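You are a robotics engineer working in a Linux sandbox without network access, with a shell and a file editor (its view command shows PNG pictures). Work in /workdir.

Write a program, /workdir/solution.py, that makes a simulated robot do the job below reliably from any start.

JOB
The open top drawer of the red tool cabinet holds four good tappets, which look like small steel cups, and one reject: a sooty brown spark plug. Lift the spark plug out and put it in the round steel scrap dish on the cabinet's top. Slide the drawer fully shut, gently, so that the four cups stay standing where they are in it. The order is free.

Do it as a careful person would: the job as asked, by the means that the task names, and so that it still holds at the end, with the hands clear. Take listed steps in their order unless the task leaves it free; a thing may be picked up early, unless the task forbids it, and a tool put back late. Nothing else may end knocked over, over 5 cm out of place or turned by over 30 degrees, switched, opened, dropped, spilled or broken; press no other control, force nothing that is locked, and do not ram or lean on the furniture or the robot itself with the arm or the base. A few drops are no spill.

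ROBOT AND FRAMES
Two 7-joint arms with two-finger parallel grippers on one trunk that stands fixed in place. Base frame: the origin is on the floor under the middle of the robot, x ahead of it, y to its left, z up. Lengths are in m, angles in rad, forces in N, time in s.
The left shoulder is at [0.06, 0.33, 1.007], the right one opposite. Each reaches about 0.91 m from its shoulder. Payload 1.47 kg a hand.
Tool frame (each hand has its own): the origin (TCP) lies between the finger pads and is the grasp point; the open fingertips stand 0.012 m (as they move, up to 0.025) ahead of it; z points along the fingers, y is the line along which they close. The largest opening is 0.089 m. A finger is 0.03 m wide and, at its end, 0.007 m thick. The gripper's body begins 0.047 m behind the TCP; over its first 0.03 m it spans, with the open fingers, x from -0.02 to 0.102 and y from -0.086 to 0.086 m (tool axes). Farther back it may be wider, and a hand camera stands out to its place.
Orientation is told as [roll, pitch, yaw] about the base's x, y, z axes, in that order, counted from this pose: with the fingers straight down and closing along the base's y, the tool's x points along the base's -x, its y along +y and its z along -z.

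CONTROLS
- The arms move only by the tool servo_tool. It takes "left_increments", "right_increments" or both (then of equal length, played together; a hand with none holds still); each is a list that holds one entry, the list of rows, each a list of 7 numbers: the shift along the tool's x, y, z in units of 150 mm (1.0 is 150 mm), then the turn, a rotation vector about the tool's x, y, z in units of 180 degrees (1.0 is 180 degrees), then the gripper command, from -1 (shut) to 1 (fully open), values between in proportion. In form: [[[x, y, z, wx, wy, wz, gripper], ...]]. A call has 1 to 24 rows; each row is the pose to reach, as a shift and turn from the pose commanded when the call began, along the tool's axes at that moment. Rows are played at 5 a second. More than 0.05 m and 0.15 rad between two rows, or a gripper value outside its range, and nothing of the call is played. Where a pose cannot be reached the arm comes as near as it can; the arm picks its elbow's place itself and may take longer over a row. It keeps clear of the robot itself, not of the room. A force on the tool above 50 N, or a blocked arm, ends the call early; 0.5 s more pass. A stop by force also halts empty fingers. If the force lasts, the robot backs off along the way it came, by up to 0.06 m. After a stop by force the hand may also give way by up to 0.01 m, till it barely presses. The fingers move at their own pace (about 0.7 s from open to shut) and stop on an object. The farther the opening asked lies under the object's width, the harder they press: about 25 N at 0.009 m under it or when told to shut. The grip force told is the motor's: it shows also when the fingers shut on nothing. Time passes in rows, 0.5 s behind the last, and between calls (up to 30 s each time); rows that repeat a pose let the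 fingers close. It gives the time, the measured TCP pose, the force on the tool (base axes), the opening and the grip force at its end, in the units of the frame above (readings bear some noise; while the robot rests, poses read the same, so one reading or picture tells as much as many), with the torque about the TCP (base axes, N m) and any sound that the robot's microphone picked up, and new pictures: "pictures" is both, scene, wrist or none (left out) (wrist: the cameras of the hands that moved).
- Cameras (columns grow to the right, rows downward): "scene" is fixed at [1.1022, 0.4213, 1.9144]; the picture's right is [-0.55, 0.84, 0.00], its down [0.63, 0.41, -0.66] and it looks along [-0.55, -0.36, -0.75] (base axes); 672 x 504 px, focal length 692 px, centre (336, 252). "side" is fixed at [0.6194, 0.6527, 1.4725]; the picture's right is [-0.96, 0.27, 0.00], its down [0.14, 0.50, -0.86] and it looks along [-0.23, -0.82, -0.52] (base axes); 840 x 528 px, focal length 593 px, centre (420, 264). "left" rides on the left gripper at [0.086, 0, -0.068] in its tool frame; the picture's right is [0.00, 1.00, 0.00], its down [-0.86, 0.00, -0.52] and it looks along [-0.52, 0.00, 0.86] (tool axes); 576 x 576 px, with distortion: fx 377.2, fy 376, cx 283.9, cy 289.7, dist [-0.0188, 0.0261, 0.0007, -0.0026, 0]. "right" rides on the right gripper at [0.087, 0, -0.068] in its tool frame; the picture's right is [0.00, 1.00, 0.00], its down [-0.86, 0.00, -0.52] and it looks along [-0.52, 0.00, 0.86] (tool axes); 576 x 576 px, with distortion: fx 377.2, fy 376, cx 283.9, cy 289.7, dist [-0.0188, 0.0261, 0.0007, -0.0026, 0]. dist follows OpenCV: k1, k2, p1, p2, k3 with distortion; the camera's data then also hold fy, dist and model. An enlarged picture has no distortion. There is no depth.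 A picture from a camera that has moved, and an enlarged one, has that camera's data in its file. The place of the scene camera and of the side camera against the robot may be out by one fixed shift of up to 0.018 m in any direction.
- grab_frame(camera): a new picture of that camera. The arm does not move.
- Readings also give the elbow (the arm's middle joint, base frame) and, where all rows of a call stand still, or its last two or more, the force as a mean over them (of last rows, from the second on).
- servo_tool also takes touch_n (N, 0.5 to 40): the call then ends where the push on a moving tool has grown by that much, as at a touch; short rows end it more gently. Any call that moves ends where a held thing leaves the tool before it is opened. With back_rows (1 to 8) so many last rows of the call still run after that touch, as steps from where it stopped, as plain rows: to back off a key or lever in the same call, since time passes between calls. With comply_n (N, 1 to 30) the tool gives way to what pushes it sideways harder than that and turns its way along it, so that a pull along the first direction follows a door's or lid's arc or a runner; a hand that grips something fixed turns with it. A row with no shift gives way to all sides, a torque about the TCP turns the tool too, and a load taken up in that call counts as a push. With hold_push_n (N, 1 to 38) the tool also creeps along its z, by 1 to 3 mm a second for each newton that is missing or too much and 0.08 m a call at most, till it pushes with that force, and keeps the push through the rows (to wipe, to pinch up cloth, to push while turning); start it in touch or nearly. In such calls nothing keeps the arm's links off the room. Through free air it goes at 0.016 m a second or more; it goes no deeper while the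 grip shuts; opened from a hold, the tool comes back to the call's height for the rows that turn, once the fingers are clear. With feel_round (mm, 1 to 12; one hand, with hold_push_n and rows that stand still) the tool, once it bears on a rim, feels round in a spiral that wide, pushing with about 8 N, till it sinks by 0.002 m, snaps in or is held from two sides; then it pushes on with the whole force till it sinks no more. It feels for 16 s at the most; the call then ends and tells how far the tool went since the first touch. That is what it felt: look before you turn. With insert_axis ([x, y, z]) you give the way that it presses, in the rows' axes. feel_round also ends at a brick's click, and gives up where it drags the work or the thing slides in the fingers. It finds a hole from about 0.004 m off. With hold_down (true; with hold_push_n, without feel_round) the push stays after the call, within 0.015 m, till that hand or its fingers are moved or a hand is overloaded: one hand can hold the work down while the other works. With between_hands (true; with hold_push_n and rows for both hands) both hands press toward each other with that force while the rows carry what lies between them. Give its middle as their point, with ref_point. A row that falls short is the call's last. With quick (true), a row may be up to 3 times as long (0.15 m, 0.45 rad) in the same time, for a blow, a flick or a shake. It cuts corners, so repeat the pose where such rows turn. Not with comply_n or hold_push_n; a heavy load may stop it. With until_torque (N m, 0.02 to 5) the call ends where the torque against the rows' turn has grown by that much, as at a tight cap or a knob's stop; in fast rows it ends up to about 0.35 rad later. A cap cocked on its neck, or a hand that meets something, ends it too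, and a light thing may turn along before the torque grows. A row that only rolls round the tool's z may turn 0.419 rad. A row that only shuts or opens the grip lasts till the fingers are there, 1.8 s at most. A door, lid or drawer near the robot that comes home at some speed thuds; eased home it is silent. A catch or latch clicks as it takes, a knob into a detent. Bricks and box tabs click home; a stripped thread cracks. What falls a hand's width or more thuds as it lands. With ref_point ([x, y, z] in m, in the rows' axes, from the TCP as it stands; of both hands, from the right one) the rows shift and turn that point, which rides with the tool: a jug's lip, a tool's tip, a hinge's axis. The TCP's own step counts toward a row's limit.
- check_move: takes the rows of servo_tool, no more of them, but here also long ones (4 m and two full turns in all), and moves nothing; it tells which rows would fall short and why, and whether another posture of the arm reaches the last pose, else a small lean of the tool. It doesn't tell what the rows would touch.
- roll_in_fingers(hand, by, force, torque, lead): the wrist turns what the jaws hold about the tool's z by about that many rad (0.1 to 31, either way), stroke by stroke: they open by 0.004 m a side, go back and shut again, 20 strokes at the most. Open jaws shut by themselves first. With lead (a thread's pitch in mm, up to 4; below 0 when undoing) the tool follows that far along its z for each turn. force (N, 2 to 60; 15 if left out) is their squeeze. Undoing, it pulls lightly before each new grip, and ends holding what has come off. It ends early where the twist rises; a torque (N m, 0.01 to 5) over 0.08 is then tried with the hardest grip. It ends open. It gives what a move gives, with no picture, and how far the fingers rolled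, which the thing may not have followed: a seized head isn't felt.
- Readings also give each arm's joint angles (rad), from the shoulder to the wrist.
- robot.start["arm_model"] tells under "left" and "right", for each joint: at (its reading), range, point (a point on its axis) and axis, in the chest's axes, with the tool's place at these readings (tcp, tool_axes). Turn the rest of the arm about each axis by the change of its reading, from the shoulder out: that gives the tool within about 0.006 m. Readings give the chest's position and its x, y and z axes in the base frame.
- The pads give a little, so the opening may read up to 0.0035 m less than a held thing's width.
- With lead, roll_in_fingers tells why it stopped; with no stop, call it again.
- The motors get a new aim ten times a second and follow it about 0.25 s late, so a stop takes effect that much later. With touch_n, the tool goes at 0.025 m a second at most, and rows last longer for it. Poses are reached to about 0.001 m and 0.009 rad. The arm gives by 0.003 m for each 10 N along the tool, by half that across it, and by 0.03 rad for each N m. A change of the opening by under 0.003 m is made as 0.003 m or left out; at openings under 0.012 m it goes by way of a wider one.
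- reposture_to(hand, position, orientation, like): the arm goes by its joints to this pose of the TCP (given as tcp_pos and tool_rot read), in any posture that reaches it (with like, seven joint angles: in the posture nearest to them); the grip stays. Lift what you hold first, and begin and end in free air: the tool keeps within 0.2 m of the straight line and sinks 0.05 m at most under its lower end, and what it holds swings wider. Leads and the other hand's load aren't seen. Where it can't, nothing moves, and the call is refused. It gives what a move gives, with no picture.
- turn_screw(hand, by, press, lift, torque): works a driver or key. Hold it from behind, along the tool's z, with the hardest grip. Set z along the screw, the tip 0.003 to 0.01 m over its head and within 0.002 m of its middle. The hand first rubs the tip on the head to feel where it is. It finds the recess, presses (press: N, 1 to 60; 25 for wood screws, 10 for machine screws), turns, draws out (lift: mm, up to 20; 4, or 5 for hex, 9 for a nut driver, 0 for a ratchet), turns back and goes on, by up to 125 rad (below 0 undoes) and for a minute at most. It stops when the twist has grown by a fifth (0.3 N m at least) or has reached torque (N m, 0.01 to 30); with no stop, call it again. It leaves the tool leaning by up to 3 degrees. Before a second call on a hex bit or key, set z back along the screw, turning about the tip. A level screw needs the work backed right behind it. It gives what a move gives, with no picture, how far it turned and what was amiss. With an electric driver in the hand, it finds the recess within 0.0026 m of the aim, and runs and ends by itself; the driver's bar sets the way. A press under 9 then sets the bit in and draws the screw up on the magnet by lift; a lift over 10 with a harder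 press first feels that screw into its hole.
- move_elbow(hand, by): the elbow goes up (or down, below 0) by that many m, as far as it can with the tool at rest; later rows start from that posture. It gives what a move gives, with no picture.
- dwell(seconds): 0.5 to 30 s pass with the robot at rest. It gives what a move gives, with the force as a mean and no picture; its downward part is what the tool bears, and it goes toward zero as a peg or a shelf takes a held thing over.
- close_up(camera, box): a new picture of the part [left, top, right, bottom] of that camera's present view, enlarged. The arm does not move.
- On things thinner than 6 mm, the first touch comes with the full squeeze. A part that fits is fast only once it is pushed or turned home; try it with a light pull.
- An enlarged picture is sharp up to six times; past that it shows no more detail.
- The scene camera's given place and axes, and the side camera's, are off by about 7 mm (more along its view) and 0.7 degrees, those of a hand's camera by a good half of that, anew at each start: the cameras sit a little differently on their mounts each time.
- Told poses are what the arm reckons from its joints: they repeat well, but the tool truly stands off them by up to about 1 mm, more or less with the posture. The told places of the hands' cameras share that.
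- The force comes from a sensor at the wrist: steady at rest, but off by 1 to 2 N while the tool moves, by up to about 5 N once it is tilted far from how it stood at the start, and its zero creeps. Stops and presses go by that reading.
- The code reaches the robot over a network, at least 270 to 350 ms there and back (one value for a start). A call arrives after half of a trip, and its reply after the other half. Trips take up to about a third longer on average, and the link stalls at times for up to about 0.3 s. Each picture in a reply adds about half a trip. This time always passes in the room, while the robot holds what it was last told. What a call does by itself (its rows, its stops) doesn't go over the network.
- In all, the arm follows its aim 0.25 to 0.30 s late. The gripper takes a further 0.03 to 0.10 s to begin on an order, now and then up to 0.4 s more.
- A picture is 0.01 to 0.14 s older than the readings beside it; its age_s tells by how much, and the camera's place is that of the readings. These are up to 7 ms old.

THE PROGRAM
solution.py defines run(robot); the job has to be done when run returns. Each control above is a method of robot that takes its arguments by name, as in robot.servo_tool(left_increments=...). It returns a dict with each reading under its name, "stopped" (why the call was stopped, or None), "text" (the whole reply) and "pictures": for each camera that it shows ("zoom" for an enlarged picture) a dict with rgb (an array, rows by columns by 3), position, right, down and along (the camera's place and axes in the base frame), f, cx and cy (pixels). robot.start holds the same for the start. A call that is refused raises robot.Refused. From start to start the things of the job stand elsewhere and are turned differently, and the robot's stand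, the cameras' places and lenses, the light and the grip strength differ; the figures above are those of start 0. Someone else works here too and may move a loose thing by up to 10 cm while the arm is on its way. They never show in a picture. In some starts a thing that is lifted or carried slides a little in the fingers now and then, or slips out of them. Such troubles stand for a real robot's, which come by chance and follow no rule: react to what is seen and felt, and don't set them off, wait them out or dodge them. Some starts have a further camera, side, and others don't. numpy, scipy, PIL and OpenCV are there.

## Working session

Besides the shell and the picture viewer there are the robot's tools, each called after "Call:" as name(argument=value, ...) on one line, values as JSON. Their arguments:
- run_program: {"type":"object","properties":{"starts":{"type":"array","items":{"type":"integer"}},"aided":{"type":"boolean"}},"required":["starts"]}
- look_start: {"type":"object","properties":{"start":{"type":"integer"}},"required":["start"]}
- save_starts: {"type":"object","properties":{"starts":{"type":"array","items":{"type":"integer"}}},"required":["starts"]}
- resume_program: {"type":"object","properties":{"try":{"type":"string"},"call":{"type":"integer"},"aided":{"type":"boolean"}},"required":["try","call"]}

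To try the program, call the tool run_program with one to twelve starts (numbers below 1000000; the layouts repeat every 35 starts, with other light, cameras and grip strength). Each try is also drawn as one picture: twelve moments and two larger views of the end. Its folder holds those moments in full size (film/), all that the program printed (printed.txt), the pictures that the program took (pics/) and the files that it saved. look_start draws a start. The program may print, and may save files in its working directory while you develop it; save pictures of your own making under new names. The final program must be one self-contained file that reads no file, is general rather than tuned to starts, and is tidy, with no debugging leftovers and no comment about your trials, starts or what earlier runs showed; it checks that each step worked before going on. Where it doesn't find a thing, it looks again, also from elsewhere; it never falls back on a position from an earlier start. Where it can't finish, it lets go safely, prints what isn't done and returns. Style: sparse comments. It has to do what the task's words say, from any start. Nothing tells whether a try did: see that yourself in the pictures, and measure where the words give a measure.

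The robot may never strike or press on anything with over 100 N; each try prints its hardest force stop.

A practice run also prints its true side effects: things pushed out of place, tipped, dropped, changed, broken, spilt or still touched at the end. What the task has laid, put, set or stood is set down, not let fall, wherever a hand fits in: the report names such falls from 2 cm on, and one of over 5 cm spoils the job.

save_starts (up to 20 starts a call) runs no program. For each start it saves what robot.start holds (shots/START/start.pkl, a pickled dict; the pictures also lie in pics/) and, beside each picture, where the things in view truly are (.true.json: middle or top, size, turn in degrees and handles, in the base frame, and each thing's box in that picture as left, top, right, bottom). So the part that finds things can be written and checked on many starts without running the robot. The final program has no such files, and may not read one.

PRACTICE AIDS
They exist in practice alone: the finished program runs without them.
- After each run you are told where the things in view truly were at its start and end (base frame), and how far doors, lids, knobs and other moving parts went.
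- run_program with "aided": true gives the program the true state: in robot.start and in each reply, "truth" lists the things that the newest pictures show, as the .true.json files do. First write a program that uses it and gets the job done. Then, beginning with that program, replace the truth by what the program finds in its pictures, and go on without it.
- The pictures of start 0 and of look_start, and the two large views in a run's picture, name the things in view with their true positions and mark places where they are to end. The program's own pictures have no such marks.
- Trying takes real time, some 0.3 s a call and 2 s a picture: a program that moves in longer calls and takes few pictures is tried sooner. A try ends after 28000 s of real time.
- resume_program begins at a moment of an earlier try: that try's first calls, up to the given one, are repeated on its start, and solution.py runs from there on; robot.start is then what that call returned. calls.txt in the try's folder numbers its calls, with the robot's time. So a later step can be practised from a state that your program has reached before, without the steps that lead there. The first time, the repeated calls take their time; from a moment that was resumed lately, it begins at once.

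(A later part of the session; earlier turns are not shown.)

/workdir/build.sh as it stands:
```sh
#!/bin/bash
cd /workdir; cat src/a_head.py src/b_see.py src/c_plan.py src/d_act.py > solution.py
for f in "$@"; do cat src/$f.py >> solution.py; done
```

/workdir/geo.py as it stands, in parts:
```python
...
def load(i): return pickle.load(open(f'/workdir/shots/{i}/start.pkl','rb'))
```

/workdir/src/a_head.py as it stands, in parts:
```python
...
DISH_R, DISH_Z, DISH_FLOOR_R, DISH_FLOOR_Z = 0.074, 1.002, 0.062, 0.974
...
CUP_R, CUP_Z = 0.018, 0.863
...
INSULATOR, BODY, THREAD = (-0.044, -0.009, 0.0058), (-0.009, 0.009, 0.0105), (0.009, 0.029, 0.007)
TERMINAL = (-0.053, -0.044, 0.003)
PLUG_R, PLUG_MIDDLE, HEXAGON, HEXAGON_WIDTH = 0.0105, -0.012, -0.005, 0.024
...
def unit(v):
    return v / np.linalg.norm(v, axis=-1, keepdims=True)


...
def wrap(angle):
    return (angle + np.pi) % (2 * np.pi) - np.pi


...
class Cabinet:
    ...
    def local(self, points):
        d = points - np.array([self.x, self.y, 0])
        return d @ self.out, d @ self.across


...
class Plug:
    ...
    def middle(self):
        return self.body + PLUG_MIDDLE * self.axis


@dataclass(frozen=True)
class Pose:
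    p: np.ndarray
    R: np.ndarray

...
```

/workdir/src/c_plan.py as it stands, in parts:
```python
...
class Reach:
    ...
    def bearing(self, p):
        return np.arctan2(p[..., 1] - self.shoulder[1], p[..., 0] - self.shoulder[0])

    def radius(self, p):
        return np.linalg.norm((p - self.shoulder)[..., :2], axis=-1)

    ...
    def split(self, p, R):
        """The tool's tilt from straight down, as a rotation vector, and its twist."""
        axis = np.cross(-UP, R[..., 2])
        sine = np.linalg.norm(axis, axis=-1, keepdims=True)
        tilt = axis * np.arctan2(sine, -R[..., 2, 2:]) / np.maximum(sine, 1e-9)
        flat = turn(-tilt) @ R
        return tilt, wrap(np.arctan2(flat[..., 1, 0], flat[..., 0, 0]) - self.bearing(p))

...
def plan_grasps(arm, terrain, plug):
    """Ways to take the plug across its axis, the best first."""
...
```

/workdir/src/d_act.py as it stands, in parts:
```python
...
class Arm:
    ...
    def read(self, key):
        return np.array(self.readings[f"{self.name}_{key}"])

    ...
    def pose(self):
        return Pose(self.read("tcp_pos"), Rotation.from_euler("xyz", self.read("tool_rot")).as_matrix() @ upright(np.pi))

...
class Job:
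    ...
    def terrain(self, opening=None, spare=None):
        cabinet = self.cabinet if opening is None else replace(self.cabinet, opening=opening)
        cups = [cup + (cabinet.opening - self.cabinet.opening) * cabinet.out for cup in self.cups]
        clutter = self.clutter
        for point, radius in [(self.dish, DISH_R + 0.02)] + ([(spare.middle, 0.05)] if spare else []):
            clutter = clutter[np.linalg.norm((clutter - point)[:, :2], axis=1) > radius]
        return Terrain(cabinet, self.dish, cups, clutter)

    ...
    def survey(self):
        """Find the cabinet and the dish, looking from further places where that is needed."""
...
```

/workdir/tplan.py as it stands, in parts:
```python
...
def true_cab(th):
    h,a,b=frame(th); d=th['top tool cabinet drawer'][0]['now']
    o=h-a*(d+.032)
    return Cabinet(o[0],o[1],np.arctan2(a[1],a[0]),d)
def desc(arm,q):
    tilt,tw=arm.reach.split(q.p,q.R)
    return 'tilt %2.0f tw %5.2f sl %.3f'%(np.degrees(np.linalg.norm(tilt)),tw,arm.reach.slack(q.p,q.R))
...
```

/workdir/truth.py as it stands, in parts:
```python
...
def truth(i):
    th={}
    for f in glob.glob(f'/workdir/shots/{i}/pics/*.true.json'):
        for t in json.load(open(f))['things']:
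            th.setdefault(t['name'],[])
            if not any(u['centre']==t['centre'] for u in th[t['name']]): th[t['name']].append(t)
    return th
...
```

```bash
cd /workdir && cat src/d_act.py; cat tplan.py; cat truth.py; cat xlib.py
```

```text
# ---------------------------------------------------------------- moving

class Arm:
    def __init__(self, robot, name, readings):
        self.robot, self.name, self.readings = robot, name, readings
        self.reach = Reach(robot.start["arm_model"][name], np.array(robot.start["chest position"]))
        self.mount, self.opening, self.grasp = Mount(), WIDE_OPEN, None
        self.camera = self.pose.R.T @ (robot.start["pictures"][name]["position"] - self.pose.p)

    def read(self, key):
        return np.array(self.readings[f"{self.name}_{key}"])

    @property
    def pose(self):
        return Pose(self.read("tcp_pos"), Rotation.from_euler("xyz", self.read("tool_rot")).as_matrix() @ upright(np.pi))

    @property
    def width(self):
        return float(self.read("gripper_width"))

    @property
    def twist(self):
        return self.reach.twist_sign * self.read("joint angles")[6]

    def holds(self):
        return self.grasp is not None and 0.006 < self.width < 0.03 and self.read("grip_force") > 5

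    def points(self, width=None):
        if width is not None:
            return hand_points(width, self.camera)
        plug = [plug_points(self.grasp.body, self.grasp.axis)] if self.holds() else []
        return np.vstack([hand_points(self.width, self.camera)] + plug)

    def view(self, picture):
        pose, view = self.pose, View(picture, self.name)
        if self.width > 0.06 and len(self.mount.shots) < 4:
            self.mount.learn(View(picture), pose, self.width)
        view.position = view.position + self.mount.shift @ view.axes
        parts = finger_parts(self.width) + ([plug_points(self.grasp.body, self.grasp.axis)] if self.holds() else [])
        view.hide([pose.p + part @ pose.R.T for part in parts])
        return view

    def rows(self, poses):
        here, grip = self.pose, min(1.0, 2 * self.opening / WIDE_OPEN - 1)
        rows = [[*(here.R.T @ (q.p - here.p) / 0.15), *(Rotation.from_matrix(here.R.T @ q.R).as_rotvec() / np.pi), grip]
                for q in poses]
        return {f"{self.name}_increments": [np.array(rows, float).tolist()]}

    def play(self, poses, **options):
        reply = self.robot.servo_tool(**self.rows(poses), **options)
        self.readings.update(reply)
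        return reply["stopped"]

    def grip(self, width):
        self.opening = width
        self.play([self.pose] * 4)

    def follow(self, path, step, touch=None):
        """Go along a path in rows of at most this step; tell why it was stopped, if it was."""
        poses, last = [], self.pose
        for q, after in zip(path, path[1:] + [None]):
            if after is None or not after.near(last, step, min(0.12, 8 * step)):
                poses.append(q)
                last = q
        for chunk in np.array_split(poses, -(-len(poses) // 24)):
            if "fall short" in self.robot.check_move(**self.rows(chunk))["text"]:
                raise Trouble(f"the {self.name} arm cannot follow a path")
            stopped = self.play(chunk, **({"touch_n": touch} if touch else {}))
            if stopped:
                return stopped
        if not self.pose.near(path[-1], 0.002, 0.015) and self.pose.near(path[-1], 0.03, 0.12):
            return self.play(path[-1:], **({"touch_n": touch} if touch else {}))
        return None

    def move(self, goal, step=0.03, touch=None):
        path = self.reach.path(self.pose, goal, self.twist, min(0.004, step / 2))
        stopped = self.follow(path, step, touch)
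        if stopped or not self.pose.near(path[-1], 0.005, 0.04):
            raise Trouble(f"the {self.name} hand did not get there: {stopped or 'it fell short'}")

    def ease(self, goal):
        """A slow move that ends at a touch."""
        self.move(goal, 0.012, touch=8)

    def travel(self, goal, terrain, gap=0.03):
        """Up, across as low as the gap allows, and down."""
        start, points = self.pose, self.points()
        for z in np.arange(max(start.p[2], goal.p[2]), 1.35, 0.004):
            ends = [self.reach.stretched(q.shifted(UP * (z - q.p[2]))) for q in (start, goal)]
            if (terrain.clear(ends, points, ROOMY, gap)
                    and terrain.clear(self.reach.path(*ends, self.twist, 0.012), points, ROOMY, gap)):
                break
        else:
            raise Trouble("there is no free way")
        if z > start.p[2] + 0.001:
            self.ease(ends[0]) if start.p[2] < DISH_Z + 0.05 else self.move(ends[0])
        self.move(ends[1], 0.02 if self.holds() else 0.03)
        if z > goal.p[2] + 0.001:
            self.ease(goal) if goal.p[2] < DISH_Z + 0.05 else self.move(goal)


# ---------------------------------------------------------------- the job

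class Job:
    def __init__(self, robot):
        self.robot, self.readings = robot, dict(robot.start)
        self.arms = [Arm(robot, name, self.readings) for name in HANDS]
        self.fixed = [name for name in robot.start["pictures"] if name not in HANDS]
        self.cabinet = self.dish = None
        self.cups, self.clutter = [], np.zeros((0, 3))
        self.mishaps = {name: 0 for name in HANDS}

    def terrain(self, opening=None, spare=None):
        cabinet = self.cabinet if opening is None else replace(self.cabinet, opening=opening)
        cups = [cup + (cabinet.opening - self.cabinet.opening) * cabinet.out for cup in self.cups]
        clutter = self.clutter
        for point, radius in [(self.dish, DISH_R + 0.02)] + ([(spare.middle, 0.05)] if spare else []):
            clutter = clutter[np.linalg.norm((clutter - point)[:, :2], axis=1) > radius]
        return Terrain(cabinet, self.dish, cups, clutter)

    def picture(self, camera):
        reply = self.robot.grab_frame(camera=camera)
        self.readings.update(reply)
        return reply["pictures"][camera]

    def look(self, arm):
        """A hand's new view; it also corrects the cabinet's place and the cups'."""
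        view = arm.view(self.picture(arm.name))
        if self.cabinet:
            for span in (0.014, 0.007):
                self.cabinet, _ = fit_cabinet([view], self.cabinet, span)
            self.note_cups(view)
        return view

    def look_round(self):
        return [self.look(arm) for arm in self.arms] + [View(self.picture(name)) for name in self.fixed]

    def note_cups(self, view):
        if self.cabinet.opening > 0.05:
            cups = find_cups(view, self.cabinet)
            self.cups = cups + [old for old in self.cups if all(np.linalg.norm(old - new) > 0.03 for new in cups)]

    def note_dish(self, views):
        found = [(*find_dish(view, self.cabinet), view) for view in views]
        found = [(score + 0.15 * bool(view.hand), point) for point, score, view in found if score > 0.55]
        if found:
            self.dish = max(found, key=lambda f: f[0])[1]
        return bool(found)

    def note_plug(self, views, places=("drawer", "top", "dish")):
        found = [(find_plug(view, self.cabinet, place, self.dish), view) for view in views for place in places]
        found = [(plug.score + 0.15 * bool(view.hand), plug) for plug, view in found if plug and plug.score > 0.42]
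        return max(found, key=lambda f: f[0])[1] if found else None

    def survey(self):
        """Find the cabinet and the dish, looking from further places where that is needed."""
        views = [arm.view(self.robot.start["pictures"][arm.name]) for arm in self.arms]
        views += [View(self.robot.start["pictures"][name]) for name in self.fixed]
        self.cabinet = find_cabinet(views)
        for arm, bearing in itertools.product(self.arms, (0, 0.7)):
            if self.cabinet:
                break
            side = np.sign(arm.reach.shoulder[1])
            p = arm.reach.shoulder + 0.36 * level(side * bearing) + 0.27 * UP
            arm.move(Pose(p, upright(side * bearing + np.clip(arm.twist, -2.7, 2.7))))
            views += [self.look(arm), View(self.picture("scene"))]
            self.cabinet = find_cabinet(views)
        if not self.cabinet:
            raise Trouble("the cabinet was not found")
        for view in views:
            if view.hand:
                self.note_cups(view)
        if not self.note_dish(views):
            self.dish = self.cabinet.point(-DEPTH / 2, 0, DISH_Z)
            self.search_dish()
        self.clutter = find_clutter(views, self.cabinet, self.dish)

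    def make_way(self, arm):
        """Send the other hand to its own side."""
        self.park(next(other for other in self.arms if other is not arm))

    def park(self, arm):
        bearing = 0.45 * np.sign(arm.reach.shoulder[1])
        p = arm.reach.shoulder + 0.32 * level(bearing) + 0.23 * UP
        if np.linalg.norm(arm.pose.p - p) > 0.02:
            arm.travel(Pose(p, upright(bearing + np.clip(arm.twist, -2.6, 2.6))), self.terrain())

    def peer(self, point, arm=None):
        """Bring a hand's camera over a point and look."""
        arm = arm or min(self.arms, key=lambda a: a.reach.radius(point))
        self.make_way(arm)
        bearing = arm.reach.bearing(point)
        radius = np.clip(arm.reach.radius(point) - 0.04, 0.3, 0.62)
        p = np.append((arm.reach.shoulder + radius * level(bearing))[:2], 1.14)
        twist = np.clip(wrap(self.cabinet.yaw - bearing), -2.7, 2.7)
        arm.travel(Pose(p, upright(bearing + twist)), self.terrain(), 0.05)
        if not arm.holds() and arm.width < 0.08:
            arm.grip(WIDE_OPEN)
        return self.look(arm)

    def search_dish(self, arm=None):
        if self.note_dish([View(self.picture(name)) for name in self.fixed]):
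            return
        for point in [self.dish] + [self.cabinet.point(-0.15, v, MAT_Z) for v in (0, 0.2, -0.2)]:
            if self.note_dish([self.peer(point, arm)]):
                return
        raise Trouble("the dish was not found")

    def search_plug(self):
        views = self.look_round()
        self.note_dish(views)
        plug = self.note_plug(views)
        spots = [(self.cabinet.opening / 2, v) for v in (0, 0.2, -0.2)] + [(-0.18, v) for v in (0.17, -0.17)]
        for point in [self.dish] + [self.cabinet.point(u, v, FLOOR_Z) for u, v in spots]:
            if plug:
                break
            view = self.peer(point)
            self.note_dish([view])
            plug = self.note_plug([view])
        if not plug:
            raise Trouble("the spark plug was not found")
        return plug

    def dish_spots(self, arm):
        inward = -level(arm.reach.bearing(self.dish))
        return [(self.dish + d * inward, price) for d, price in ((0, 0), (0.008, 0.5), (0.016, 1.5))]

    def mat_spots(self, arm):
        """Free places on the top, those best that lie near the other arm."""
        other = next(other for other in self.arms if other is not arm)
        spots = self.cabinet.point(*grid((-0.07, -0.15), np.arange(-0.24, 0.25, 0.06)), MAT_Z)
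        spots = spots[np.linalg.norm((spots - self.dish)[:, :2], axis=1) > DISH_R + 0.07]
        return [(spot, 30 * max(0, other.reach.radius(spot) - 0.6)) for spot in spots]

    def choose_grasp(self, plug, arms):
        """The arm and grasp that serve best for both taking and laying; (None, None) if there is none."""
        terrain, best = self.terrain(spare=plug), (np.inf, None, None)
        for arm in arms:
            for grasp in plan_grasps(arm, terrain, plug):
                cost = grasp.cost + self.mishaps[arm.name]
                if cost + 2 < best[0]:
                    release = plan_release(arm, terrain, grasp, self.dish_spots(arm), DISH_FLOOR_Z)
                    cost += release[0] if release else 16 + 30 * (plug.place == "top")
                    if cost < best[0]:
                        best = cost, arm, grasp
        return best[1:]

    def pick(self, plug):
        """Close in on the plug, looking anew at each stop, and grip it. False if it must be sought again."""
        arm = grasp = None
        for _ in range(8):
            if grasp is None:
                arm, grasp = self.choose_grasp(plug, self.arms)
                if grasp is None:
                    self.make_room(plug)
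                    return False
            self.make_way(arm)
            above = grasp.pose.shifted(UP * (DISH_Z + 0.06 - grasp.pose.p[2]))
            close = grasp.pose.shifted(UP * 0.035)
            if arm.pose.near(close, 0.012, 0.12):
                break
            if arm.pose.near(arm.reach.stretched(above), 0.025, 0.25):
                arm.grip(grasp.width)
                arm.move(above)
                arm.ease(close)
            else:
                arm.travel(above, self.terrain(spare=plug))
                if arm.width < 0.08:
                    arm.grip(WIDE_OPEN)
            view = self.look(arm)
            seen = self.note_plug([view], [plug.place])
            if seen is None:
                self.rise(arm)
                self.park(arm)
                return False
            moved = np.linalg.norm((seen.body - plug.body)[:2])
            if moved < 0.004 and seen.axis @ plug.axis > 0.995 and arm.width < 0.06:
                grasp = replace(grasp, pose=grasp.pose.shifted(seen.body - plug.body))
            else:
                grasp = self.choose_grasp(seen, [arm])[1] if moved < 0.03 else None
            plug = seen
        else:
            raise Trouble("the hand did not get to the spark plug")
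        if abs(arm.width - grasp.width) > 0.004:
            arm.grip(grasp.width)
        arm.ease(close)
        arm.move(grasp.pose, 0.005, touch=8)
        arm.grasp = grasp
        arm.grip(0)
        if not arm.holds():
            arm.grasp = None
            arm.grip(grasp.width)
            raise Trouble("the fingers missed the spark plug")
        return True

    def make_room(self, plug):
        """Draw the drawer further out where the plug lies too near the cabinet for the hand."""
        wanted = min(TRAVEL - 0.01, self.cabinet.opening + max(0.04, 0.11 - self.cabinet.local(plug.middle)[0]))
        for arm in self.arms:
            u, v = self.cabinet.local(arm.reach.shoulder)
            if abs(v) < PANEL_V + 0.08:
                wanted = min(wanted, u - HANDLE_DEPTH - 0.08)
        if plug.place != "drawer" or wanted < self.cabinet.opening + 0.02:
            raise Trouble("no grasp fits the spark plug")
        self.slide(wanted)

    def deliver(self, arm):
        """Lay the held plug in the dish, or on the top for the other arm if this one cannot reach."""
        for _ in range(5):
            terrain = self.terrain()
            release = plan_release(arm, terrain, arm.grasp, self.dish_spots(arm), DISH_FLOOR_Z)
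            if release is None:
                return self.lay_on_top(arm)
            pose, dish = release[1], self.dish
            lift = 0.012 + DISH_Z - DISH_FLOOR_Z - SCRAP_HEIGHT
            self.carry(arm, pose.shifted(UP * lift), terrain)
            if not self.note_dish([self.look(arm)]):
                self.search_dish(arm)
            elif np.linalg.norm(self.dish - dish) < 0.005:
                return self.let_go(arm, pose.shifted(self.dish - dish))
        raise Trouble("the hand did not get over the dish")

    def lay_on_top(self, arm):
        terrain = self.terrain()
        release = plan_release(arm, terrain, arm.grasp, self.mat_spots(arm), MAT_Z)
        if release is None:
            raise Trouble("there is no place to lay the spark plug")
        self.carry(arm, release[1].shifted(UP * 0.03), terrain)
        self.let_go(arm, release[1])

    def carry(self, arm, goal, terrain):
        arm.travel(goal, terrain, 0.011)
        if not arm.holds():
            raise Trouble("the spark plug slipped out of the fingers")

    def let_go(self, arm, pose):
        start = arm.pose
        stopped = arm.follow(arm.reach.path(start, pose, arm.twist, 0.001), 0.003, touch=3)
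        if stopped and arm.holds() and arm.pose.p[2] > pose.p[2] + 0.014:
            arm.ease(start)
            raise Trouble("something is in the way of laying the spark plug down")
        arm.grip(max(arm.width, 0.01) + 0.012)
        arm.grasp = None
        self.rise(arm)

    def rise(self, arm):
        if arm.pose.p[2] < DISH_Z + 0.055:
            arm.ease(arm.pose.shifted(UP * (DISH_Z + 0.06 - arm.pose.p[2])))
        if not arm.holds():
            arm.grasp = None
            arm.grip(WIDE_OPEN)

    def scrap_plug(self):
        for _ in range(10):
            try:
                if not any(arm.holds() for arm in self.arms):
                    plug = self.search_plug()
                    if plug.place == "dish":
                        return
                    if not self.pick(plug):
                        continue
                self.deliver(next(arm for arm in self.arms if arm.holds()))
            except Trouble as trouble:
                print("trying again:", trouble)
                for arm in self.arms:
                    self.rise(arm)
        raise Trouble("all tries failed")

    def slide(self, opening):
        """Slide the drawer with the shut fingers, slowly. Shutting goes on until the drawer bears on its stop."""
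        cabinet = self.cabinet
        way = np.sign(opening - cabinet.opening) * cabinet.out
        before, after = self.terrain(), self.terrain(opening)
        plans = [(plan[0], arm, plan[1]) for arm in self.arms if (plan := plan_stroke(arm, before, after))]
        if not plans:
            raise Trouble("no hand reaches the drawer")
        _, arm, contact = min(plans, key=lambda plan: plan[0])
        self.make_way(arm)
        arm.travel(contact.shifted(0.12 * UP - 0.028 * way), before)
        self.look(arm)
        contact = contact.shifted(self.cabinet.point(self.cabinet.opening, 0, 0) - cabinet.point(cabinet.opening, 0, 0))
        way, length = np.sign(opening - cabinet.opening) * self.cabinet.out, abs(opening - self.cabinet.opening)
        arm.grip(0)
        arm.ease(contact.shifted(-0.028 * way))
        legs = [(0.004, 0.002), (length - 0.015, 0.005), (length + 0.012 * (opening == 0), 0.001)]
        for distance, step in legs:
            goal = contact.shifted(distance * way)
            if (goal.p - arm.pose.p) @ way > 0.001:
                stopped = arm.follow(arm.reach.path(arm.pose, goal, arm.twist, step / 2), step, touch=20)
                if stopped:
                    break
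        done = (arm.pose.p - contact.p) @ way
        self.cups = [cup + done * way for cup in self.cups]
        self.cabinet = replace(self.cabinet, opening=max(0, self.cabinet.opening + done * (way @ self.cabinet.out)))
        arm.move(arm.pose.shifted(-0.025 * way), 0.005)
        self.rise(arm)
        self.look(arm)
        return bool(stopped)

    def shut_drawer(self):
        for _ in range(3):
            if self.slide(0) and self.cabinet.opening < 0.005:
                return
        raise Trouble(f"it stays {self.cabinet.opening:.3f} m open")


def run(robot):
    job = Job(robot)
    job.survey()
    job.scrap_plug()
    job.shut_drawer()
    for arm in job.arms:
        job.park(arm)
import time,sys,pickle,types
exec(open('src/a_head.py').read()+open('src/b_see.py').read()+open('src/c_plan.py').read()+open('src/d_act.py').read())
from truth import truth,frame
def true_cab(th):
    h,a,b=frame(th); d=th['top tool cabinet drawer'][0]['now']
    o=h-a*(d+.032)
    return Cabinet(o[0],o[1],np.arctan2(a[1],a[0]),d)
def desc(arm,q):
    tilt,tw=arm.reach.split(q.p,q.R)
    return 'tilt %2.0f tw %5.2f sl %.3f'%(np.degrees(np.linalg.norm(tilt)),tw,arm.reach.slack(q.p,q.R))
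if __name__=='__main__':
  for i in map(int,sys.argv[1:]) if sys.argv[1:] else range(35):
    s=pickle.load(open(f'shots/{i}/start.pkl','rb')); th=truth(i); T=true_cab(th)
    t=time.time(); job=Job(types.SimpleNamespace(start=s)); job.survey(); t1=time.time()-t
    job.cabinet=T; job.dish=np.append(th['steel parts dish'][0]['centre'][:2],DISH_Z)
    plug=Plug(np.array(th['sooty spark plug'][0]['centre'])-PLUG_MIDDLE*T.out,T.out,'drawer',1)
    arm,g=job.choose_grasp(plug,job.arms); t2=time.time()-t
    ter=job.terrain()
    r=plan_release(arm,ter,g,job.dish_spots(arm),DISH_FLOOR_Z)
    cu=T.local(job.clutter)
    line='%2d %s cups %d clut %s G %.1f %s w%.3f body %s'%(i,arm.name[0],len(job.cups),np.round([cu[0].min(),cu[0].max(),cu[1].min(),cu[1].max()],2) if len(cu[0]) else '-',g.cost,desc(arm,g.pose),g.width,np.round(g.body,3))
    if r: line+=' R %.1f %s fall %.3f slope %.2f'%(r[0],desc(arm,r[1]),(r[1].p+r[1].R@(g.body+PLUG_MIDDLE*g.axis))[2]-DISH_FLOOR_Z-PLUG_R,(r[1].R@g.axis)[2])
    for a in job.arms:
        p=plan_stroke(a,ter,job.terrain(0)); line+=' %s'%(p and '%.1f'%p[0])
    print(line,'%.1f %.1f'%(t1,t2))
import pickle,json,glob,numpy as np
def truth(i):
    th={}
    for f in glob.glob(f'/workdir/shots/{i}/pics/*.true.json'):
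        for t in json.load(open(f))['things']:
            th.setdefault(t['name'],[])
            if not any(u['centre']==t['centre'] for u in th[t['name']]): th[t['name']].append(t)
    return th
def frame(th):
    d=th['top tool cabinet drawer'][0]
    a=np.array(d['axis']);a/=np.linalg.norm(a)
    b=np.array([-a[1],a[0],0])
    return np.array(d['handles'][0]),a,b
if __name__=='__main__':
  for i in range(35):
    s=pickle.load(open(f'shots/{i}/start.pkl','rb'))
    th=truth(i); h,a,b=frame(th)
    loc=lambda t:np.round([(np.array(t['centre'])-h)@a,(np.array(t['centre'])-h)@b],3).tolist()
    print(i,len(s['pictures']),'h',h[:2],'ax',round(np.degrees(np.arctan2(a[1],a[0]))),th['top tool cabinet drawer'][0]['now'],'plug',th['sooty spark plug'][0]['centre'][:2],loc(th['sooty spark plug'][0]),th['sooty spark plug'][0]['yaw'],'dish',th['steel parts dish'][0]['centre'][:2],loc(th['steel parts dish'][0]),[loc(t) for t in th.get('bucket tappet',[])],[ (n,loc(th[n][0])) for n in th if n not in('sooty spark plug','steel parts dish','top tool cabinet drawer','bucket tappet','rusty nut','rusty washer')])
import numpy as np, pickle
from scipy.spatial.transform import Rotation as Rot
R0=np.diag([-1.,1,-1]); UP=np.array([0,0,1.])
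def rv(v): return Rot.from_rotvec(v).as_matrix()
def frame_from(x,z):
    z=np.asarray(z,float)/np.linalg.norm(z); x=np.asarray(x,float); x=x-z*(x@z); x/=np.linalg.norm(x)
    return np.column_stack([x,np.cross(z,x),z])
class B:
    def __init__(s,robot):
        s.r=robot; s.st=robot.start; s.g={'left':1.,'right':1.}; s.n=0
    def pose(s,h):
        return np.array(s.st[h+'_tcp_pos']),Rot.from_euler('xyz',s.st[h+'_tool_rot']).as_matrix()@R0
    def rows(s,h,poses,g):
        p,R=s.pose(h)
        return [[*map(float,R.T@(q-p)/.15),*map(float,Rot.from_matrix(R.T@Q).as_rotvec()/np.pi),g] for q,Q in poses]
    def go(s,h,q,Q=None,g=None,step=.04,pic=None,**kw):
        if g is not None: s.g[h]=g
        p,R=s.pose(h); q=np.array(q,float); Q=R if Q is None else Q
        w=Rot.from_matrix(Q@R.T).as_rotvec()
        n=max(1,int(np.ceil(max(np.linalg.norm(q-p)/step,np.linalg.norm(w)/.13))))
        P=[(p+(q-p)*k/n,rv(w*k/n)@R) for k in range(1,n+1)]
        while P:
            c,P=P[:24],P[24:]
            a=dict(kw)
            if pic and not P: a['pictures']=pic
            s.st=s.r.servo_tool(**{h+'_increments':[s.rows(h,c,s.g[h])]},**a)
            if s.st['stopped']: break
        p,R=s.pose(h)
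        print(h,'t',s.st['t'],'err',np.round(p-q,4),round(np.linalg.norm(Rot.from_matrix(Q@R.T).as_rotvec()),3),'F',s.st[h+'_contact_force'],'w',s.st[h+'_gripper_width'],s.st[h+'_grip_force'],'q',s.st[h+'_joint angles'],s.st['stopped'])
        if pic: s.save(s.st)
        return s.st
    def save(s,r):
        pickle.dump(dict(r),open('x%02d.pkl'%s.n,'wb')); s.n+=1
def tr(r):
    t=r['truth']
    if isinstance(t,dict): t=[x for v in t.values() for x in (v['things'] if isinstance(v,dict) else v)]
    return {x['name']:x for x in t}
```

```bash
cd /workdir && python truth.py 2>&1 | cut -c1-210 | head -40; cat > t9.py <<'E'
from tplan import *
i=int(sys.argv[1])
s=pickle.load(open(f'shots/{i}/start.pkl','rb')); th=truth(i); T=true_cab(th)
job=Job(types.SimpleNamespace(start=s)); job.survey()
print(job.cabinet,T)
job.cabinet=T; job.dish=np.append(th['steel parts dish'][0]['centre'][:2],DISH_Z)
plug=Plug(np.array(th['sooty spark plug'][0]['centre'])-PLUG_MIDDLE*T.out,T.out,'drawer',1)
print(plug, job.dish, [np.round(T.local(c),3) for c in job.cups])
for a in job.arms:
    print(a.name,a.reach.shoulder,a.reach.radius(plug.body),a.reach.bearing(plug.body),a.reach.length,a.reach.back,a.reach.aside, a.reach.radius(job.dish))
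    print([(round(g.cost,2),desc(a,g.pose)) for g in plan_grasps(a,job.terrain(spare=plug),plug)])
E
python t9.py 9
```

```text
0 4 h [0.52  0.257] ax 135 0.22 plug [0.587, 0.05] [-0.194, 0.099] -135.0 dish [0.675, -0.107] [-0.367, 0.148] [] []
1 4 h [0.485 0.293] ax 135 0.22 plug [0.551, 0.085] [-0.194, 0.1] -135.0 dish [0.708, -0.228] [-0.526, 0.211] [[-0.153, 0.2]] []
2 4 h [ 0.55  -0.186] ax 90 0.22 plug [0.45, -0.379] [-0.193, 0.1] -180.0 dish [0.324, -0.716] [-0.53, 0.226] [[-0.153, 0.2]] []
3 4 h [0.556 0.293] ax 135 0.22 plug [0.622, 0.085] [-0.194, 0.1] -135.0 dish [0.725, -0.16] [-0.44, 0.201] [] []
4 4 h [0.485 0.293] ax 135 0.22 plug [0.551, 0.085] [-0.194, 0.1] -135.0 dish [0.711, -0.121] [-0.453, 0.133] [[-0.153, 0.2]] []
5 4 h [0.52  0.257] ax 135 0.22 plug [0.587, 0.05] [-0.194, 0.099] -135.0 dish [0.682, -0.141] [-0.396, 0.167] [] []
6 4 h [0.186 0.6  ] ax 180 0.22 plug [0.38, 0.5] [-0.194, 0.1] -90.0 dish [0.545, 0.406] [-0.359, 0.194] [[-0.153, 0.2]] []
7 4 h [0.556 0.222] ax 135 0.22 plug [0.622, 0.014] [-0.194, 0.1] -135.0 dish [0.657, -0.213] [-0.379, 0.236] [] []
8 4 h [0.52  0.257] ax 135 0.22 plug [0.587, 0.05] [-0.194, 0.099] -135.0 dish [0.822, -0.301] [-0.608, 0.181] [[-0.153, 0.199]] []
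9 4 h [0.591 0.328] ax 135 0.22 plug [0.657, 0.121] [-0.193, 0.1] -135.0 dish [0.86, -0.174] [-0.545, 0.165] [[-0.153, 0.199]] []
10 4 h [ 0.55  -0.186] ax 90 0.22 plug [0.45, -0.38] [-0.194, 0.1] 180.0 dish [0.386, -0.71] [-0.524, 0.164] [[-0.153, 0.2]] []
11 4 h [0.52  0.257] ax 135 0.22 plug [0.587, 0.05] [-0.194, 0.099] -135.0 dish [0.618, -0.201] [-0.393, 0.255] [[-0.153, 0.199]] []
12 4 h [0.52  0.257] ax 135 0.22 plug [0.587, 0.05] [-0.194, 0.099] -135.0 dish [0.762, -0.064] [-0.398, 0.056] [] []
13 4 h [0.485 0.293] ax 135 0.22 plug [0.551, 0.085] [-0.194, 0.1] -135.0 dish [0.693, -0.25] [-0.531, 0.237] [[-0.153, 0.2]] []
14 4 h [0.52  0.257] ax 135 0.22 plug [0.587, 0.05] [-0.194, 0.099] -135.0 dish [0.769, -0.229] [-0.52, 0.168] [] []
15 4 h [0.52  0.257] ax 135 0.22 plug [0.587, 0.05] [-0.194, 0.099] -135.0 dish [0.685, -0.285] [-0.5, 0.267] [[-0.153, 0.199]] []
16 4 h [ 0.55  -0.186] ax 90 0.22 plug [0.45, -0.379] [-0.193, 0.1] -180.0 dish [0.514, -0.657] [-0.471, 0.036] [[-0.153, 0.2]] []
17 4 h [0.556 0.293] ax 135 0.22 plug [0.622, 0.085] [-0.194, 0.1] -135.0 dish [0.647, -0.138] [-0.369, 0.24] [] []
18 4 h [0.52  0.257] ax 135 0.22 plug [0.587, 0.05] [-0.194, 0.099] -135.0 dish [0.703, -0.294] [-0.519, 0.26] [[-0.153, 0.199]] []
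19 4 h [0.52  0.257] ax 135 0.22 plug [0.587, 0.05] [-0.194, 0.099] -135.0 dish [0.725, -0.035] [-0.351, 0.062] [[-0.153, 0.199]] []
20 4 h [0.52  0.257] ax 135 0.22 plug [0.587, 0.05] [-0.194, 0.099] -135.0 dish [0.615, -0.174] [-0.372, 0.238] [[-0.153, 0.199]] []
21 4 h [0.52  0.257] ax 135 0.22 plug [0.587, 0.05] [-0.194, 0.099] -135.0 dish [0.797, -0.288] [-0.581, 0.19] [] []
22 4 h [0.485 0.293] ax 135 0.22 plug [0.551, 0.085] [-0.194, 0.1] -135.0 dish [0.774, -0.125] [-0.5, 0.091] [[-0.153, 0.2]] []
23 4 h [0.556 0.293] ax 135 0.22 plug [0.622, 0.085] [-0.194, 0.1] -135.0 dish [0.775, 0.017] [-0.35, 0.04] [[-0.153, 0.2]] []
24 4 h [0.52  0.257] ax 135 0.22 plug [0.587, 0.05] [-0.194, 0.099] -135.0 dish [0.651, -0.085] [-0.334, 0.149] [] []
25 4 h [0.485 0.293] ax 135 0.22 plug [0.551, 0.085] [-0.194, 0.1] -135.0 dish [0.7, -0.055] [-0.398, 0.094] [] []
26 4 h [0.485 0.293] ax 135 0.22 plug [0.551, 0.085] [-0.194, 0.1] -135.0 dish [0.721, -0.106] [-0.449, 0.115] [] []
27 4 h [0.52  0.257] ax 135 0.22 plug [0.587, 0.05] [-0.194, 0.099] -135.0 dish [0.667, -0.105] [-0.36, 0.152] [] []
28 4 h [0.52  0.257] ax 135 0.22 plug [0.587, 0.05] [-0.194, 0.099] -135.0 dish [0.681, -0.221] [-0.452, 0.224] [] []
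29 4 h [0.52  0.257] ax 135 0.22 plug [0.587, 0.05] [-0.194, 0.099] -135.0 dish [0.636, -0.175] [-0.387, 0.223] [[-0.153, 0.199]] []
30 4 h [0.52  0.328] ax 135 0.22 plug [0.587, 0.121] [-0.194, 0.099] -135.0 dish [0.711, -0.033] [-0.39, 0.12] [[-0.153, 0.199]] []
31 4 h [0.52  0.257] ax 135 0.22 plug [0.587, 0.05] [-0.194, 0.099] -135.0 dish [0.669, -0.226] [-0.447, 0.236] [] []
32 4 h [ 0.45  -0.045] ax -135 0.22 plug [0.657, 0.021] [-0.193, 0.1] -45.0 dish [0.814, 0.09] [-0.353, 0.162] [[-0.153, -0.16], [-0.153, -0.081]] [('safety goggles', [-0.462, -0.161])]
33 4 h [0.52  0.257] ax 135 0.22 plug [0.587, 0.05] [-0.194, 0.099] -135.0 dish [0.675, -0.057] [-0.332, 0.112] [[-0.153, 0.199]] []
34 4 h [0.52  0.257] ax 135 0.22 plug [0.587, 0.05] [-0.194, 0.099] -135.0 dish [0.845, -0.245] [-0.585, 0.125] [[-0.153, 0.199]] []
Cabinet(x=np.float64(0.7695666180430843), y=np.float64(0.14674140814443096), yaw=np.float64(2.352963242107728), opening=np.float64(0.2218033452733459)) Cabinet(x=np.float64(0.76919090885901), y=np.float64(0.14980909114099003), yaw=np.float64(2.356194490192345), opening=0.22)
Plug(body=array([0.64851472, 0.12948528, 0.848     ]), axis=array([-0.70710678,  0.70710678,  0.        ]), place='drawer', score=1) [ 0.86  -0.174  1.002] [array([ 0.101, -0.165]), array([0.099, 0.099]), array([0.05 , 0.105]), array([0.1  , 0.198]), array([ 0.1  , -0.084]), array([ 0.101, -0.003])]
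left [0.0598 0.3298 1.0071] 0.6218609220916905 -0.32796948922982805 0.648832474244456 0.24671453000000004 0.07610722711004914 0.945586844240126
[]
right [ 0.0598 -0.3302  1.0071] 0.7469240776937924 0.6629412485930103 0.6488597722597766 0.24679247 0.0760453160015106 0.8153026922560725
[]
```

View /workdir/shots/9/pics/000_scene.png

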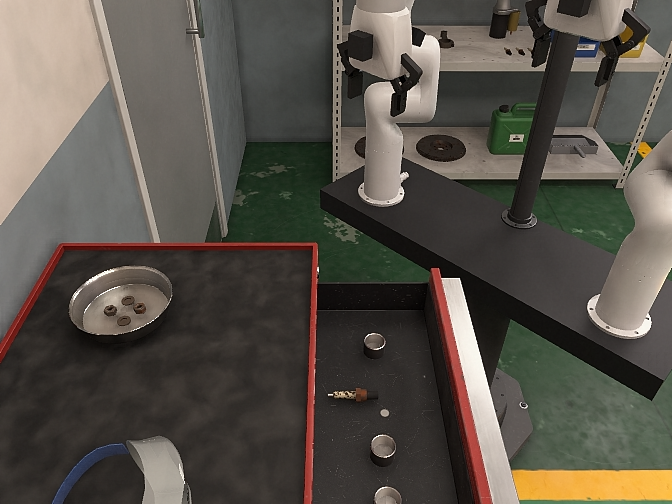

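```bash
cd /workdir && python - <<'E'
import re
s=open('src/d_act.py').read()
s=s.replace("""        cups = [cup + (cabinet.opening - self.cabinet.opening) * cabinet.out for cup in self.cups]
""","""        cups = [cup + (cabinet.opening - self.cabinet.opening) * cabinet.out for cup in self.cups
                if not (spare and spare.distance(cup) < CUP_R + 0.002)]
""")
open('src/d_act.py','w').write(s)
s=open('src/a_head.py').read()
s=s.replace("""        return self.body + PLUG_MIDDLE * self.axis

""","""        return self.body + PLUG_MIDDLE * self.axis

    def distance(self, point):
        along = np.clip((point - self.body) @ self.axis, TERMINAL[0], THREAD[1])
        return np.linalg.norm((point - self.body - along * self.axis)[:2])

""",1)
open('src/a_head.py','w').write(s)
s=open('tplan.py').read()
s=s.replace("    ter=job.terrain()\n","    ter=job.terrain()\n    if g is None: print(i,'NONE'); continue\n")
open('tplan.py','w').write(s)
E
nproc; (python tplan.py 9 10 11 12 13 14 15 16 17 > my/p1.txt 2>&1 &  python tplan.py 18 19 20 21 22 23 24 25 26 > my/p2.txt 2>&1 & python tplan.py 27 28 29 30 31 32 33 34 > my/p3.txt 2>&1; wait); cat my/p[123].txt
```

```text
2
 9 r cups 6 clut [-0.28 -0.08 -0.25 -0.05] G 3.5 tilt 12 tw  1.69 sl 0.025 w0.034 body [0.   0.   0.02] R 5.0 tilt 36 tw  1.56 sl 0.029 fall 0.017 slope 0.00 0.0 1.0 1.6 1.9
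10 r cups 4 clut [-0.2  -0.1  -0.25 -0.09] G 0.5 tilt  4 tw  1.68 sl 0.318 w0.044 body [0.005 0.    0.016] R 2.4 tilt  6 tw  1.55 sl 0.138 fall 0.009 slope -0.00 1.8 0.0 2.4 3.0
11 r cups 4 clut [-0.26 -0.11 -0.26 -0.07] G 0.2 tilt  0 tw  1.71 sl 0.068 w0.044 body [0.    0.    0.015] R 2.4 tilt  0 tw  1.81 sl 0.096 fall 0.009 slope 0.00 0.0 0.5 1.6 2.2
12 r cups 4 clut [-0.28 -0.1  -0.28 -0.04] G 0.2 tilt  0 tw  1.71 sl 0.067 w0.044 body [0.    0.    0.015] R 4.6 tilt 20 tw  1.55 sl 0.021 fall 0.016 slope 0.00 0.0 0.5 1.6 2.8
13 r cups 4 clut [-0.39 -0.07 -0.25 -0.05] G 0.2 tilt  0 tw  1.64 sl 0.074 w0.044 body [0.    0.    0.015] R 2.4 tilt  0 tw  1.55 sl 0.035 fall 0.009 slope 0.00 0.0 0.7 1.2 1.8
14 r cups 5 clut [-0.28 -0.07 -0.26 -0.07] G 0.2 tilt  0 tw  1.71 sl 0.068 w0.044 body [0.    0.    0.015] R 3.8 tilt 12 tw  1.55 sl 0.018 fall 0.013 slope 0.00 0.0 0.5 2.5 3.8
15 r cups 4 clut [-0.28 -0.09 -0.25 -0.05] G 0.2 tilt  0 tw  1.71 sl 0.068 w0.044 body [0.    0.    0.015] R 2.4 tilt  0 tw  1.81 sl 0.047 fall 0.009 slope 0.00 0.0 0.5 1.4 1.9
16 r cups 4 clut [-0.3  -0.11 -0.26 -0.04] G 0.2 tilt  0 tw  1.67 sl 0.317 w0.044 body [0.    0.    0.015] R 2.4 tilt  0 tw  1.55 sl 0.105 fall 0.009 slope 0.00 1.8 0.0 1.4 1.6
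17 r cups 4 clut [-0.37 -0.09 -0.25 -0.02] G 0.6 tilt  0 tw  1.70 sl 0.019 w0.044 body [0.    0.    0.015] R 2.4 tilt  0 tw  1.81 sl 0.055 fall 0.009 slope 0.00 0.0 0.7 2.4 3.4
18 r cups 4 clut [-0.25 -0.11 -0.27 -0.07] G 0.2 tilt  0 tw  1.71 sl 0.067 w0.044 body [0.    0.    0.015] R 2.4 tilt  0 tw  1.81 sl 0.031 fall 0.009 slope 0.00 0.0 0.5 2.7 3.9
19 r cups 4 clut [-0.28 -0.09 -0.27 -0.03] G 0.2 tilt  0 tw  1.71 sl 0.068 w0.044 body [0.    0.    0.015] R 4.0 tilt 16 tw  1.82 sl 0.028 fall 0.015 slope -0.00 0.0 0.5 1.4 2.0
20 r cups 4 clut [-0.28 -0.09 -0.27 -0.05] G 0.2 tilt  0 tw  1.71 sl 0.068 w0.044 body [0.    0.    0.015] R 2.4 tilt  0 tw  1.81 sl 0.093 fall 0.009 slope 0.00 0.0 0.5 2.5 3.5
21 r cups 4 clut [-0.29 -0.08 -0.25 -0.05] G 0.2 tilt  0 tw  1.71 sl 0.068 w0.044 body [0.    0.    0.015] R 4.3 tilt 20 tw  1.55 sl 0.034 fall 0.016 slope 0.00 0.0 0.5 2.6 3.6
22 r cups 4 clut [-0.29 -0.11 -0.27 -0.06] G 0.2 tilt  0 tw  1.64 sl 0.074 w0.044 body [0.    0.    0.015] R 4.4 tilt 20 tw  1.55 sl 0.029 fall 0.016 slope 0.00 0.0 0.7 1.5 2.9
23 l cups 4 clut [-0.29 -0.09 -0.25 -0.04] G 0.5 tilt  0 tw  2.76 sl 0.113 w0.044 body [0.    0.    0.015] R 5.7 tilt 24 tw  1.56 sl 0.011 fall 0.017 slope 0.00 0.0 0.7 2.5 3.8
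24 r cups 4 clut [-0.29 -0.09 -0.29 -0.06] G 0.2 tilt  0 tw  1.71 sl 0.069 w0.044 body [0.    0.    0.015] R 2.4 tilt  0 tw  1.81 sl 0.036 fall 0.009 slope 0.00 0.0 0.5 2.0 2.5
25 r cups 4 clut [-0.28 -0.09 -0.27 -0.05] G 0.2 tilt  0 tw  1.64 sl 0.073 w0.044 body [0.    0.    0.015] R 3.3 tilt  8 tw  1.55 sl 0.017 fall 0.011 slope 0.00 0.0 0.7 1.4 1.9
26 r cups 4 clut [-0.29 -0.12 -0.26 -0.05] G 0.2 tilt  0 tw  1.64 sl 0.074 w0.044 body [0.    0.    0.015] R 3.3 tilt  8 tw  1.55 sl 0.016 fall 0.011 slope -0.00 0.0 0.7 1.3 2.0
27 r cups 4 clut [-0.28 -0.09 -0.28 -0.07] G 0.2 tilt  0 tw  1.71 sl 0.069 w0.044 body [0.    0.    0.015] R 2.4 tilt  0 tw  1.81 sl 0.029 fall 0.009 slope 0.00 0.0 0.5 2.8 3.3
28 r cups 4 clut [-0.29 -0.1  -0.27 -0.07] G 0.2 tilt  0 tw  1.71 sl 0.068 w0.044 body [0.    0.    0.015] R 2.4 tilt  0 tw  1.81 sl 0.044 fall 0.009 slope 0.00 0.0 0.5 2.4 3.6
29 r cups 4 clut [-0.27 -0.11 -0.27 -0.06] G 0.2 tilt  0 tw  1.71 sl 0.068 w0.044 body [0.    0.    0.015] R 2.4 tilt  0 tw  1.81 sl 0.075 fall 0.009 slope 0.00 0.0 0.5 2.2 2.7
30 r cups 4 clut [-0.36 -0.07 -0.25 -0.04] G 0.5 tilt  0 tw  1.63 sl 0.024 w0.044 body [0.    0.    0.015] R 3.8 tilt 12 tw  1.55 sl 0.019 fall 0.013 slope 0.00 0.0 1.0 2.3 3.2
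31 r cups 4 clut [-0.24 -0.1  -0.28 -0.06] G 0.2 tilt  0 tw  1.71 sl 0.068 w0.044 body [0.    0.    0.015] R 2.4 tilt  0 tw  1.81 sl 0.056 fall 0.009 slope 0.00 0.0 0.5 1.9 2.4
32 l cups 4 clut [-0.27 -0.09 -0.24 -0.06] G 0.9 tilt  8 tw -1.87 sl 0.056 w0.044 body [0.01  0.    0.016] R 5.3 tilt 28 tw -1.57 sl 0.020 fall 0.017 slope 0.12 0.0 0.7 1.9 3.5
33 r cups 4 clut [-0.3  -0.12 -0.27 -0.06] G 0.2 tilt  0 tw  1.71 sl 0.068 w0.044 body [0.    0.    0.015] R 2.8 tilt  4 tw  1.55 sl 0.021 fall 0.009 slope 0.00 0.0 0.5 1.8 2.3
34 r cups 4 clut [-0.27 -0.1  -0.26 -0.06] G 0.9 tilt  8 tw  1.72 sl 0.072 w0.044 body [0.01  0.    0.016] R 5.2 tilt 28 tw  1.57 sl 0.021 fall 0.017 slope 0.12 0.0 0.5 2.2 2.7
```

```bash
cd /workdir && cat > src/dbg.py <<'E'


# ---- debug
import traceback as _tb
_run = run
_T = {}
def _truth(r):
    t = r.get('truth') if hasattr(r, 'get') else None
    if not t: return
    if isinstance(t, dict): t = [x for v in t.values() for x in (v['things'] if isinstance(v, dict) else v)]
    for x in t: _T[x['name']] = x
class _Spy:
    def __init__(s, robot):
        s._r = robot; s.start = robot.start; s.Refused = robot.Refused; _truth(robot.start)
    def __getattr__(s, name):
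        f = getattr(s._r, name)
        def g(**kw):
            r = f(**kw); _truth(r)
            if name == 'check_move':
                if 'fall short' in r['text']: print('   CHECK', r['text'][:400])
            elif name == 'grab_frame':
                print('   frame', kw['camera'], 't', r.get('t'))
            else:
                h = 'left' if 'left_increments' in kw or kw.get('hand') == 'left' else 'right'
                n = len(kw.get(h + '_increments', [[]])[0])
                snd = [l for l in r['text'].split('\n') if 'sound' in l.lower() or 'heard' in l.lower()]
                print('   %s %s n%d t%.1f p%s F%s w%.4f g%.0f q7 %.2f %s %s' % (name[:5], h[0], n, r['t'], r[h + '_tcp_pos'], r[h + '_contact_force'], r[h + '_gripper_width'], r[h + '_grip_force'], r[h + '_joint angles'][6], r['stopped'] or '', snd or ''))
            return r
        return g
def _wrap(cls, name, after=None):
    f = getattr(cls, name)
    def g(self, *a, **k):
        if not after: print('>', name, *[x.name for x in a if isinstance(x, Arm)])
        r = f(self, *a, **k)
        if after: after(self, r, *a)
        return r
    setattr(cls, name, g)
def _cab(job, r, *a):
    c = job.cabinet
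    if not c: return
    s = '  cab %.4f %.4f %.4f open %.4f cups %s' % (c.x, c.y, c.yaw, c.opening, [np.round(c.local(p), 3).tolist() for p in job.cups])
    d = _T.get('top tool cabinet drawer')
    if d:
        ax = unit(np.array(d['axis'])); o = np.array(d['handles'][0]) - ax * (d['now'] + .032)
        s += ' ERR u %.4f v %.4f yaw %.4f open %.4f' % (*(-np.array(c.local(o))), wrap(c.yaw - np.arctan2(ax[1], ax[0])), c.opening - d['now'])
    print(s, 'mount', [np.round(x.mount.shift, 4).tolist() for x in job.arms])
def _plug(job, r, *a):
    s = '  plug %s' % (r and '%s %s hd %.1f sc %.2f' % (r.place, np.round(r.middle, 4), np.degrees(np.arctan2(r.axis[1], r.axis[0])), r.score))
    t = _T.get('sooty spark plug')
    if t and r: s += ' ERR %s true yaw %s' % (np.round(r.middle - t['centre'], 4), t['yaw'])
    print(s)
def _dish(job, r, *a):
    s = '  dish %s %s' % (r, job.dish is not None and np.round(job.dish, 4))
    t = _T.get('steel parts dish')
    if t and r: s += ' ERR %s' % np.round(job.dish - t['centre'], 4)[:2]
    print(s)
def _grasp(job, r, *a):
    arm, g = r
    print('  grasp', arm and (arm.name, round(g.cost, 2), g.width, np.round(g.body, 4), 'tilt', np.round(np.degrees(np.linalg.norm(arm.reach.split(g.pose.p, g.pose.R)[0])))))
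for _n in ('search_plug', 'pick', 'make_room', 'deliver', 'lay_on_top', 'let_go', 'slide', 'peer', 'search_dish'): _wrap(Job, _n)
_wrap(Job, 'look', _cab); _wrap(Job, 'survey', _cab); _wrap(Job, 'note_plug', _plug); _wrap(Job, 'note_dish', _dish); _wrap(Job, 'choose_grasp', _grasp)
def run(robot):
    try: _run(_Spy(robot))
    except Exception: _tb.print_exc(); print(_tb.format_exc())
E
./build.sh dbg
```

```text
(no output)
```

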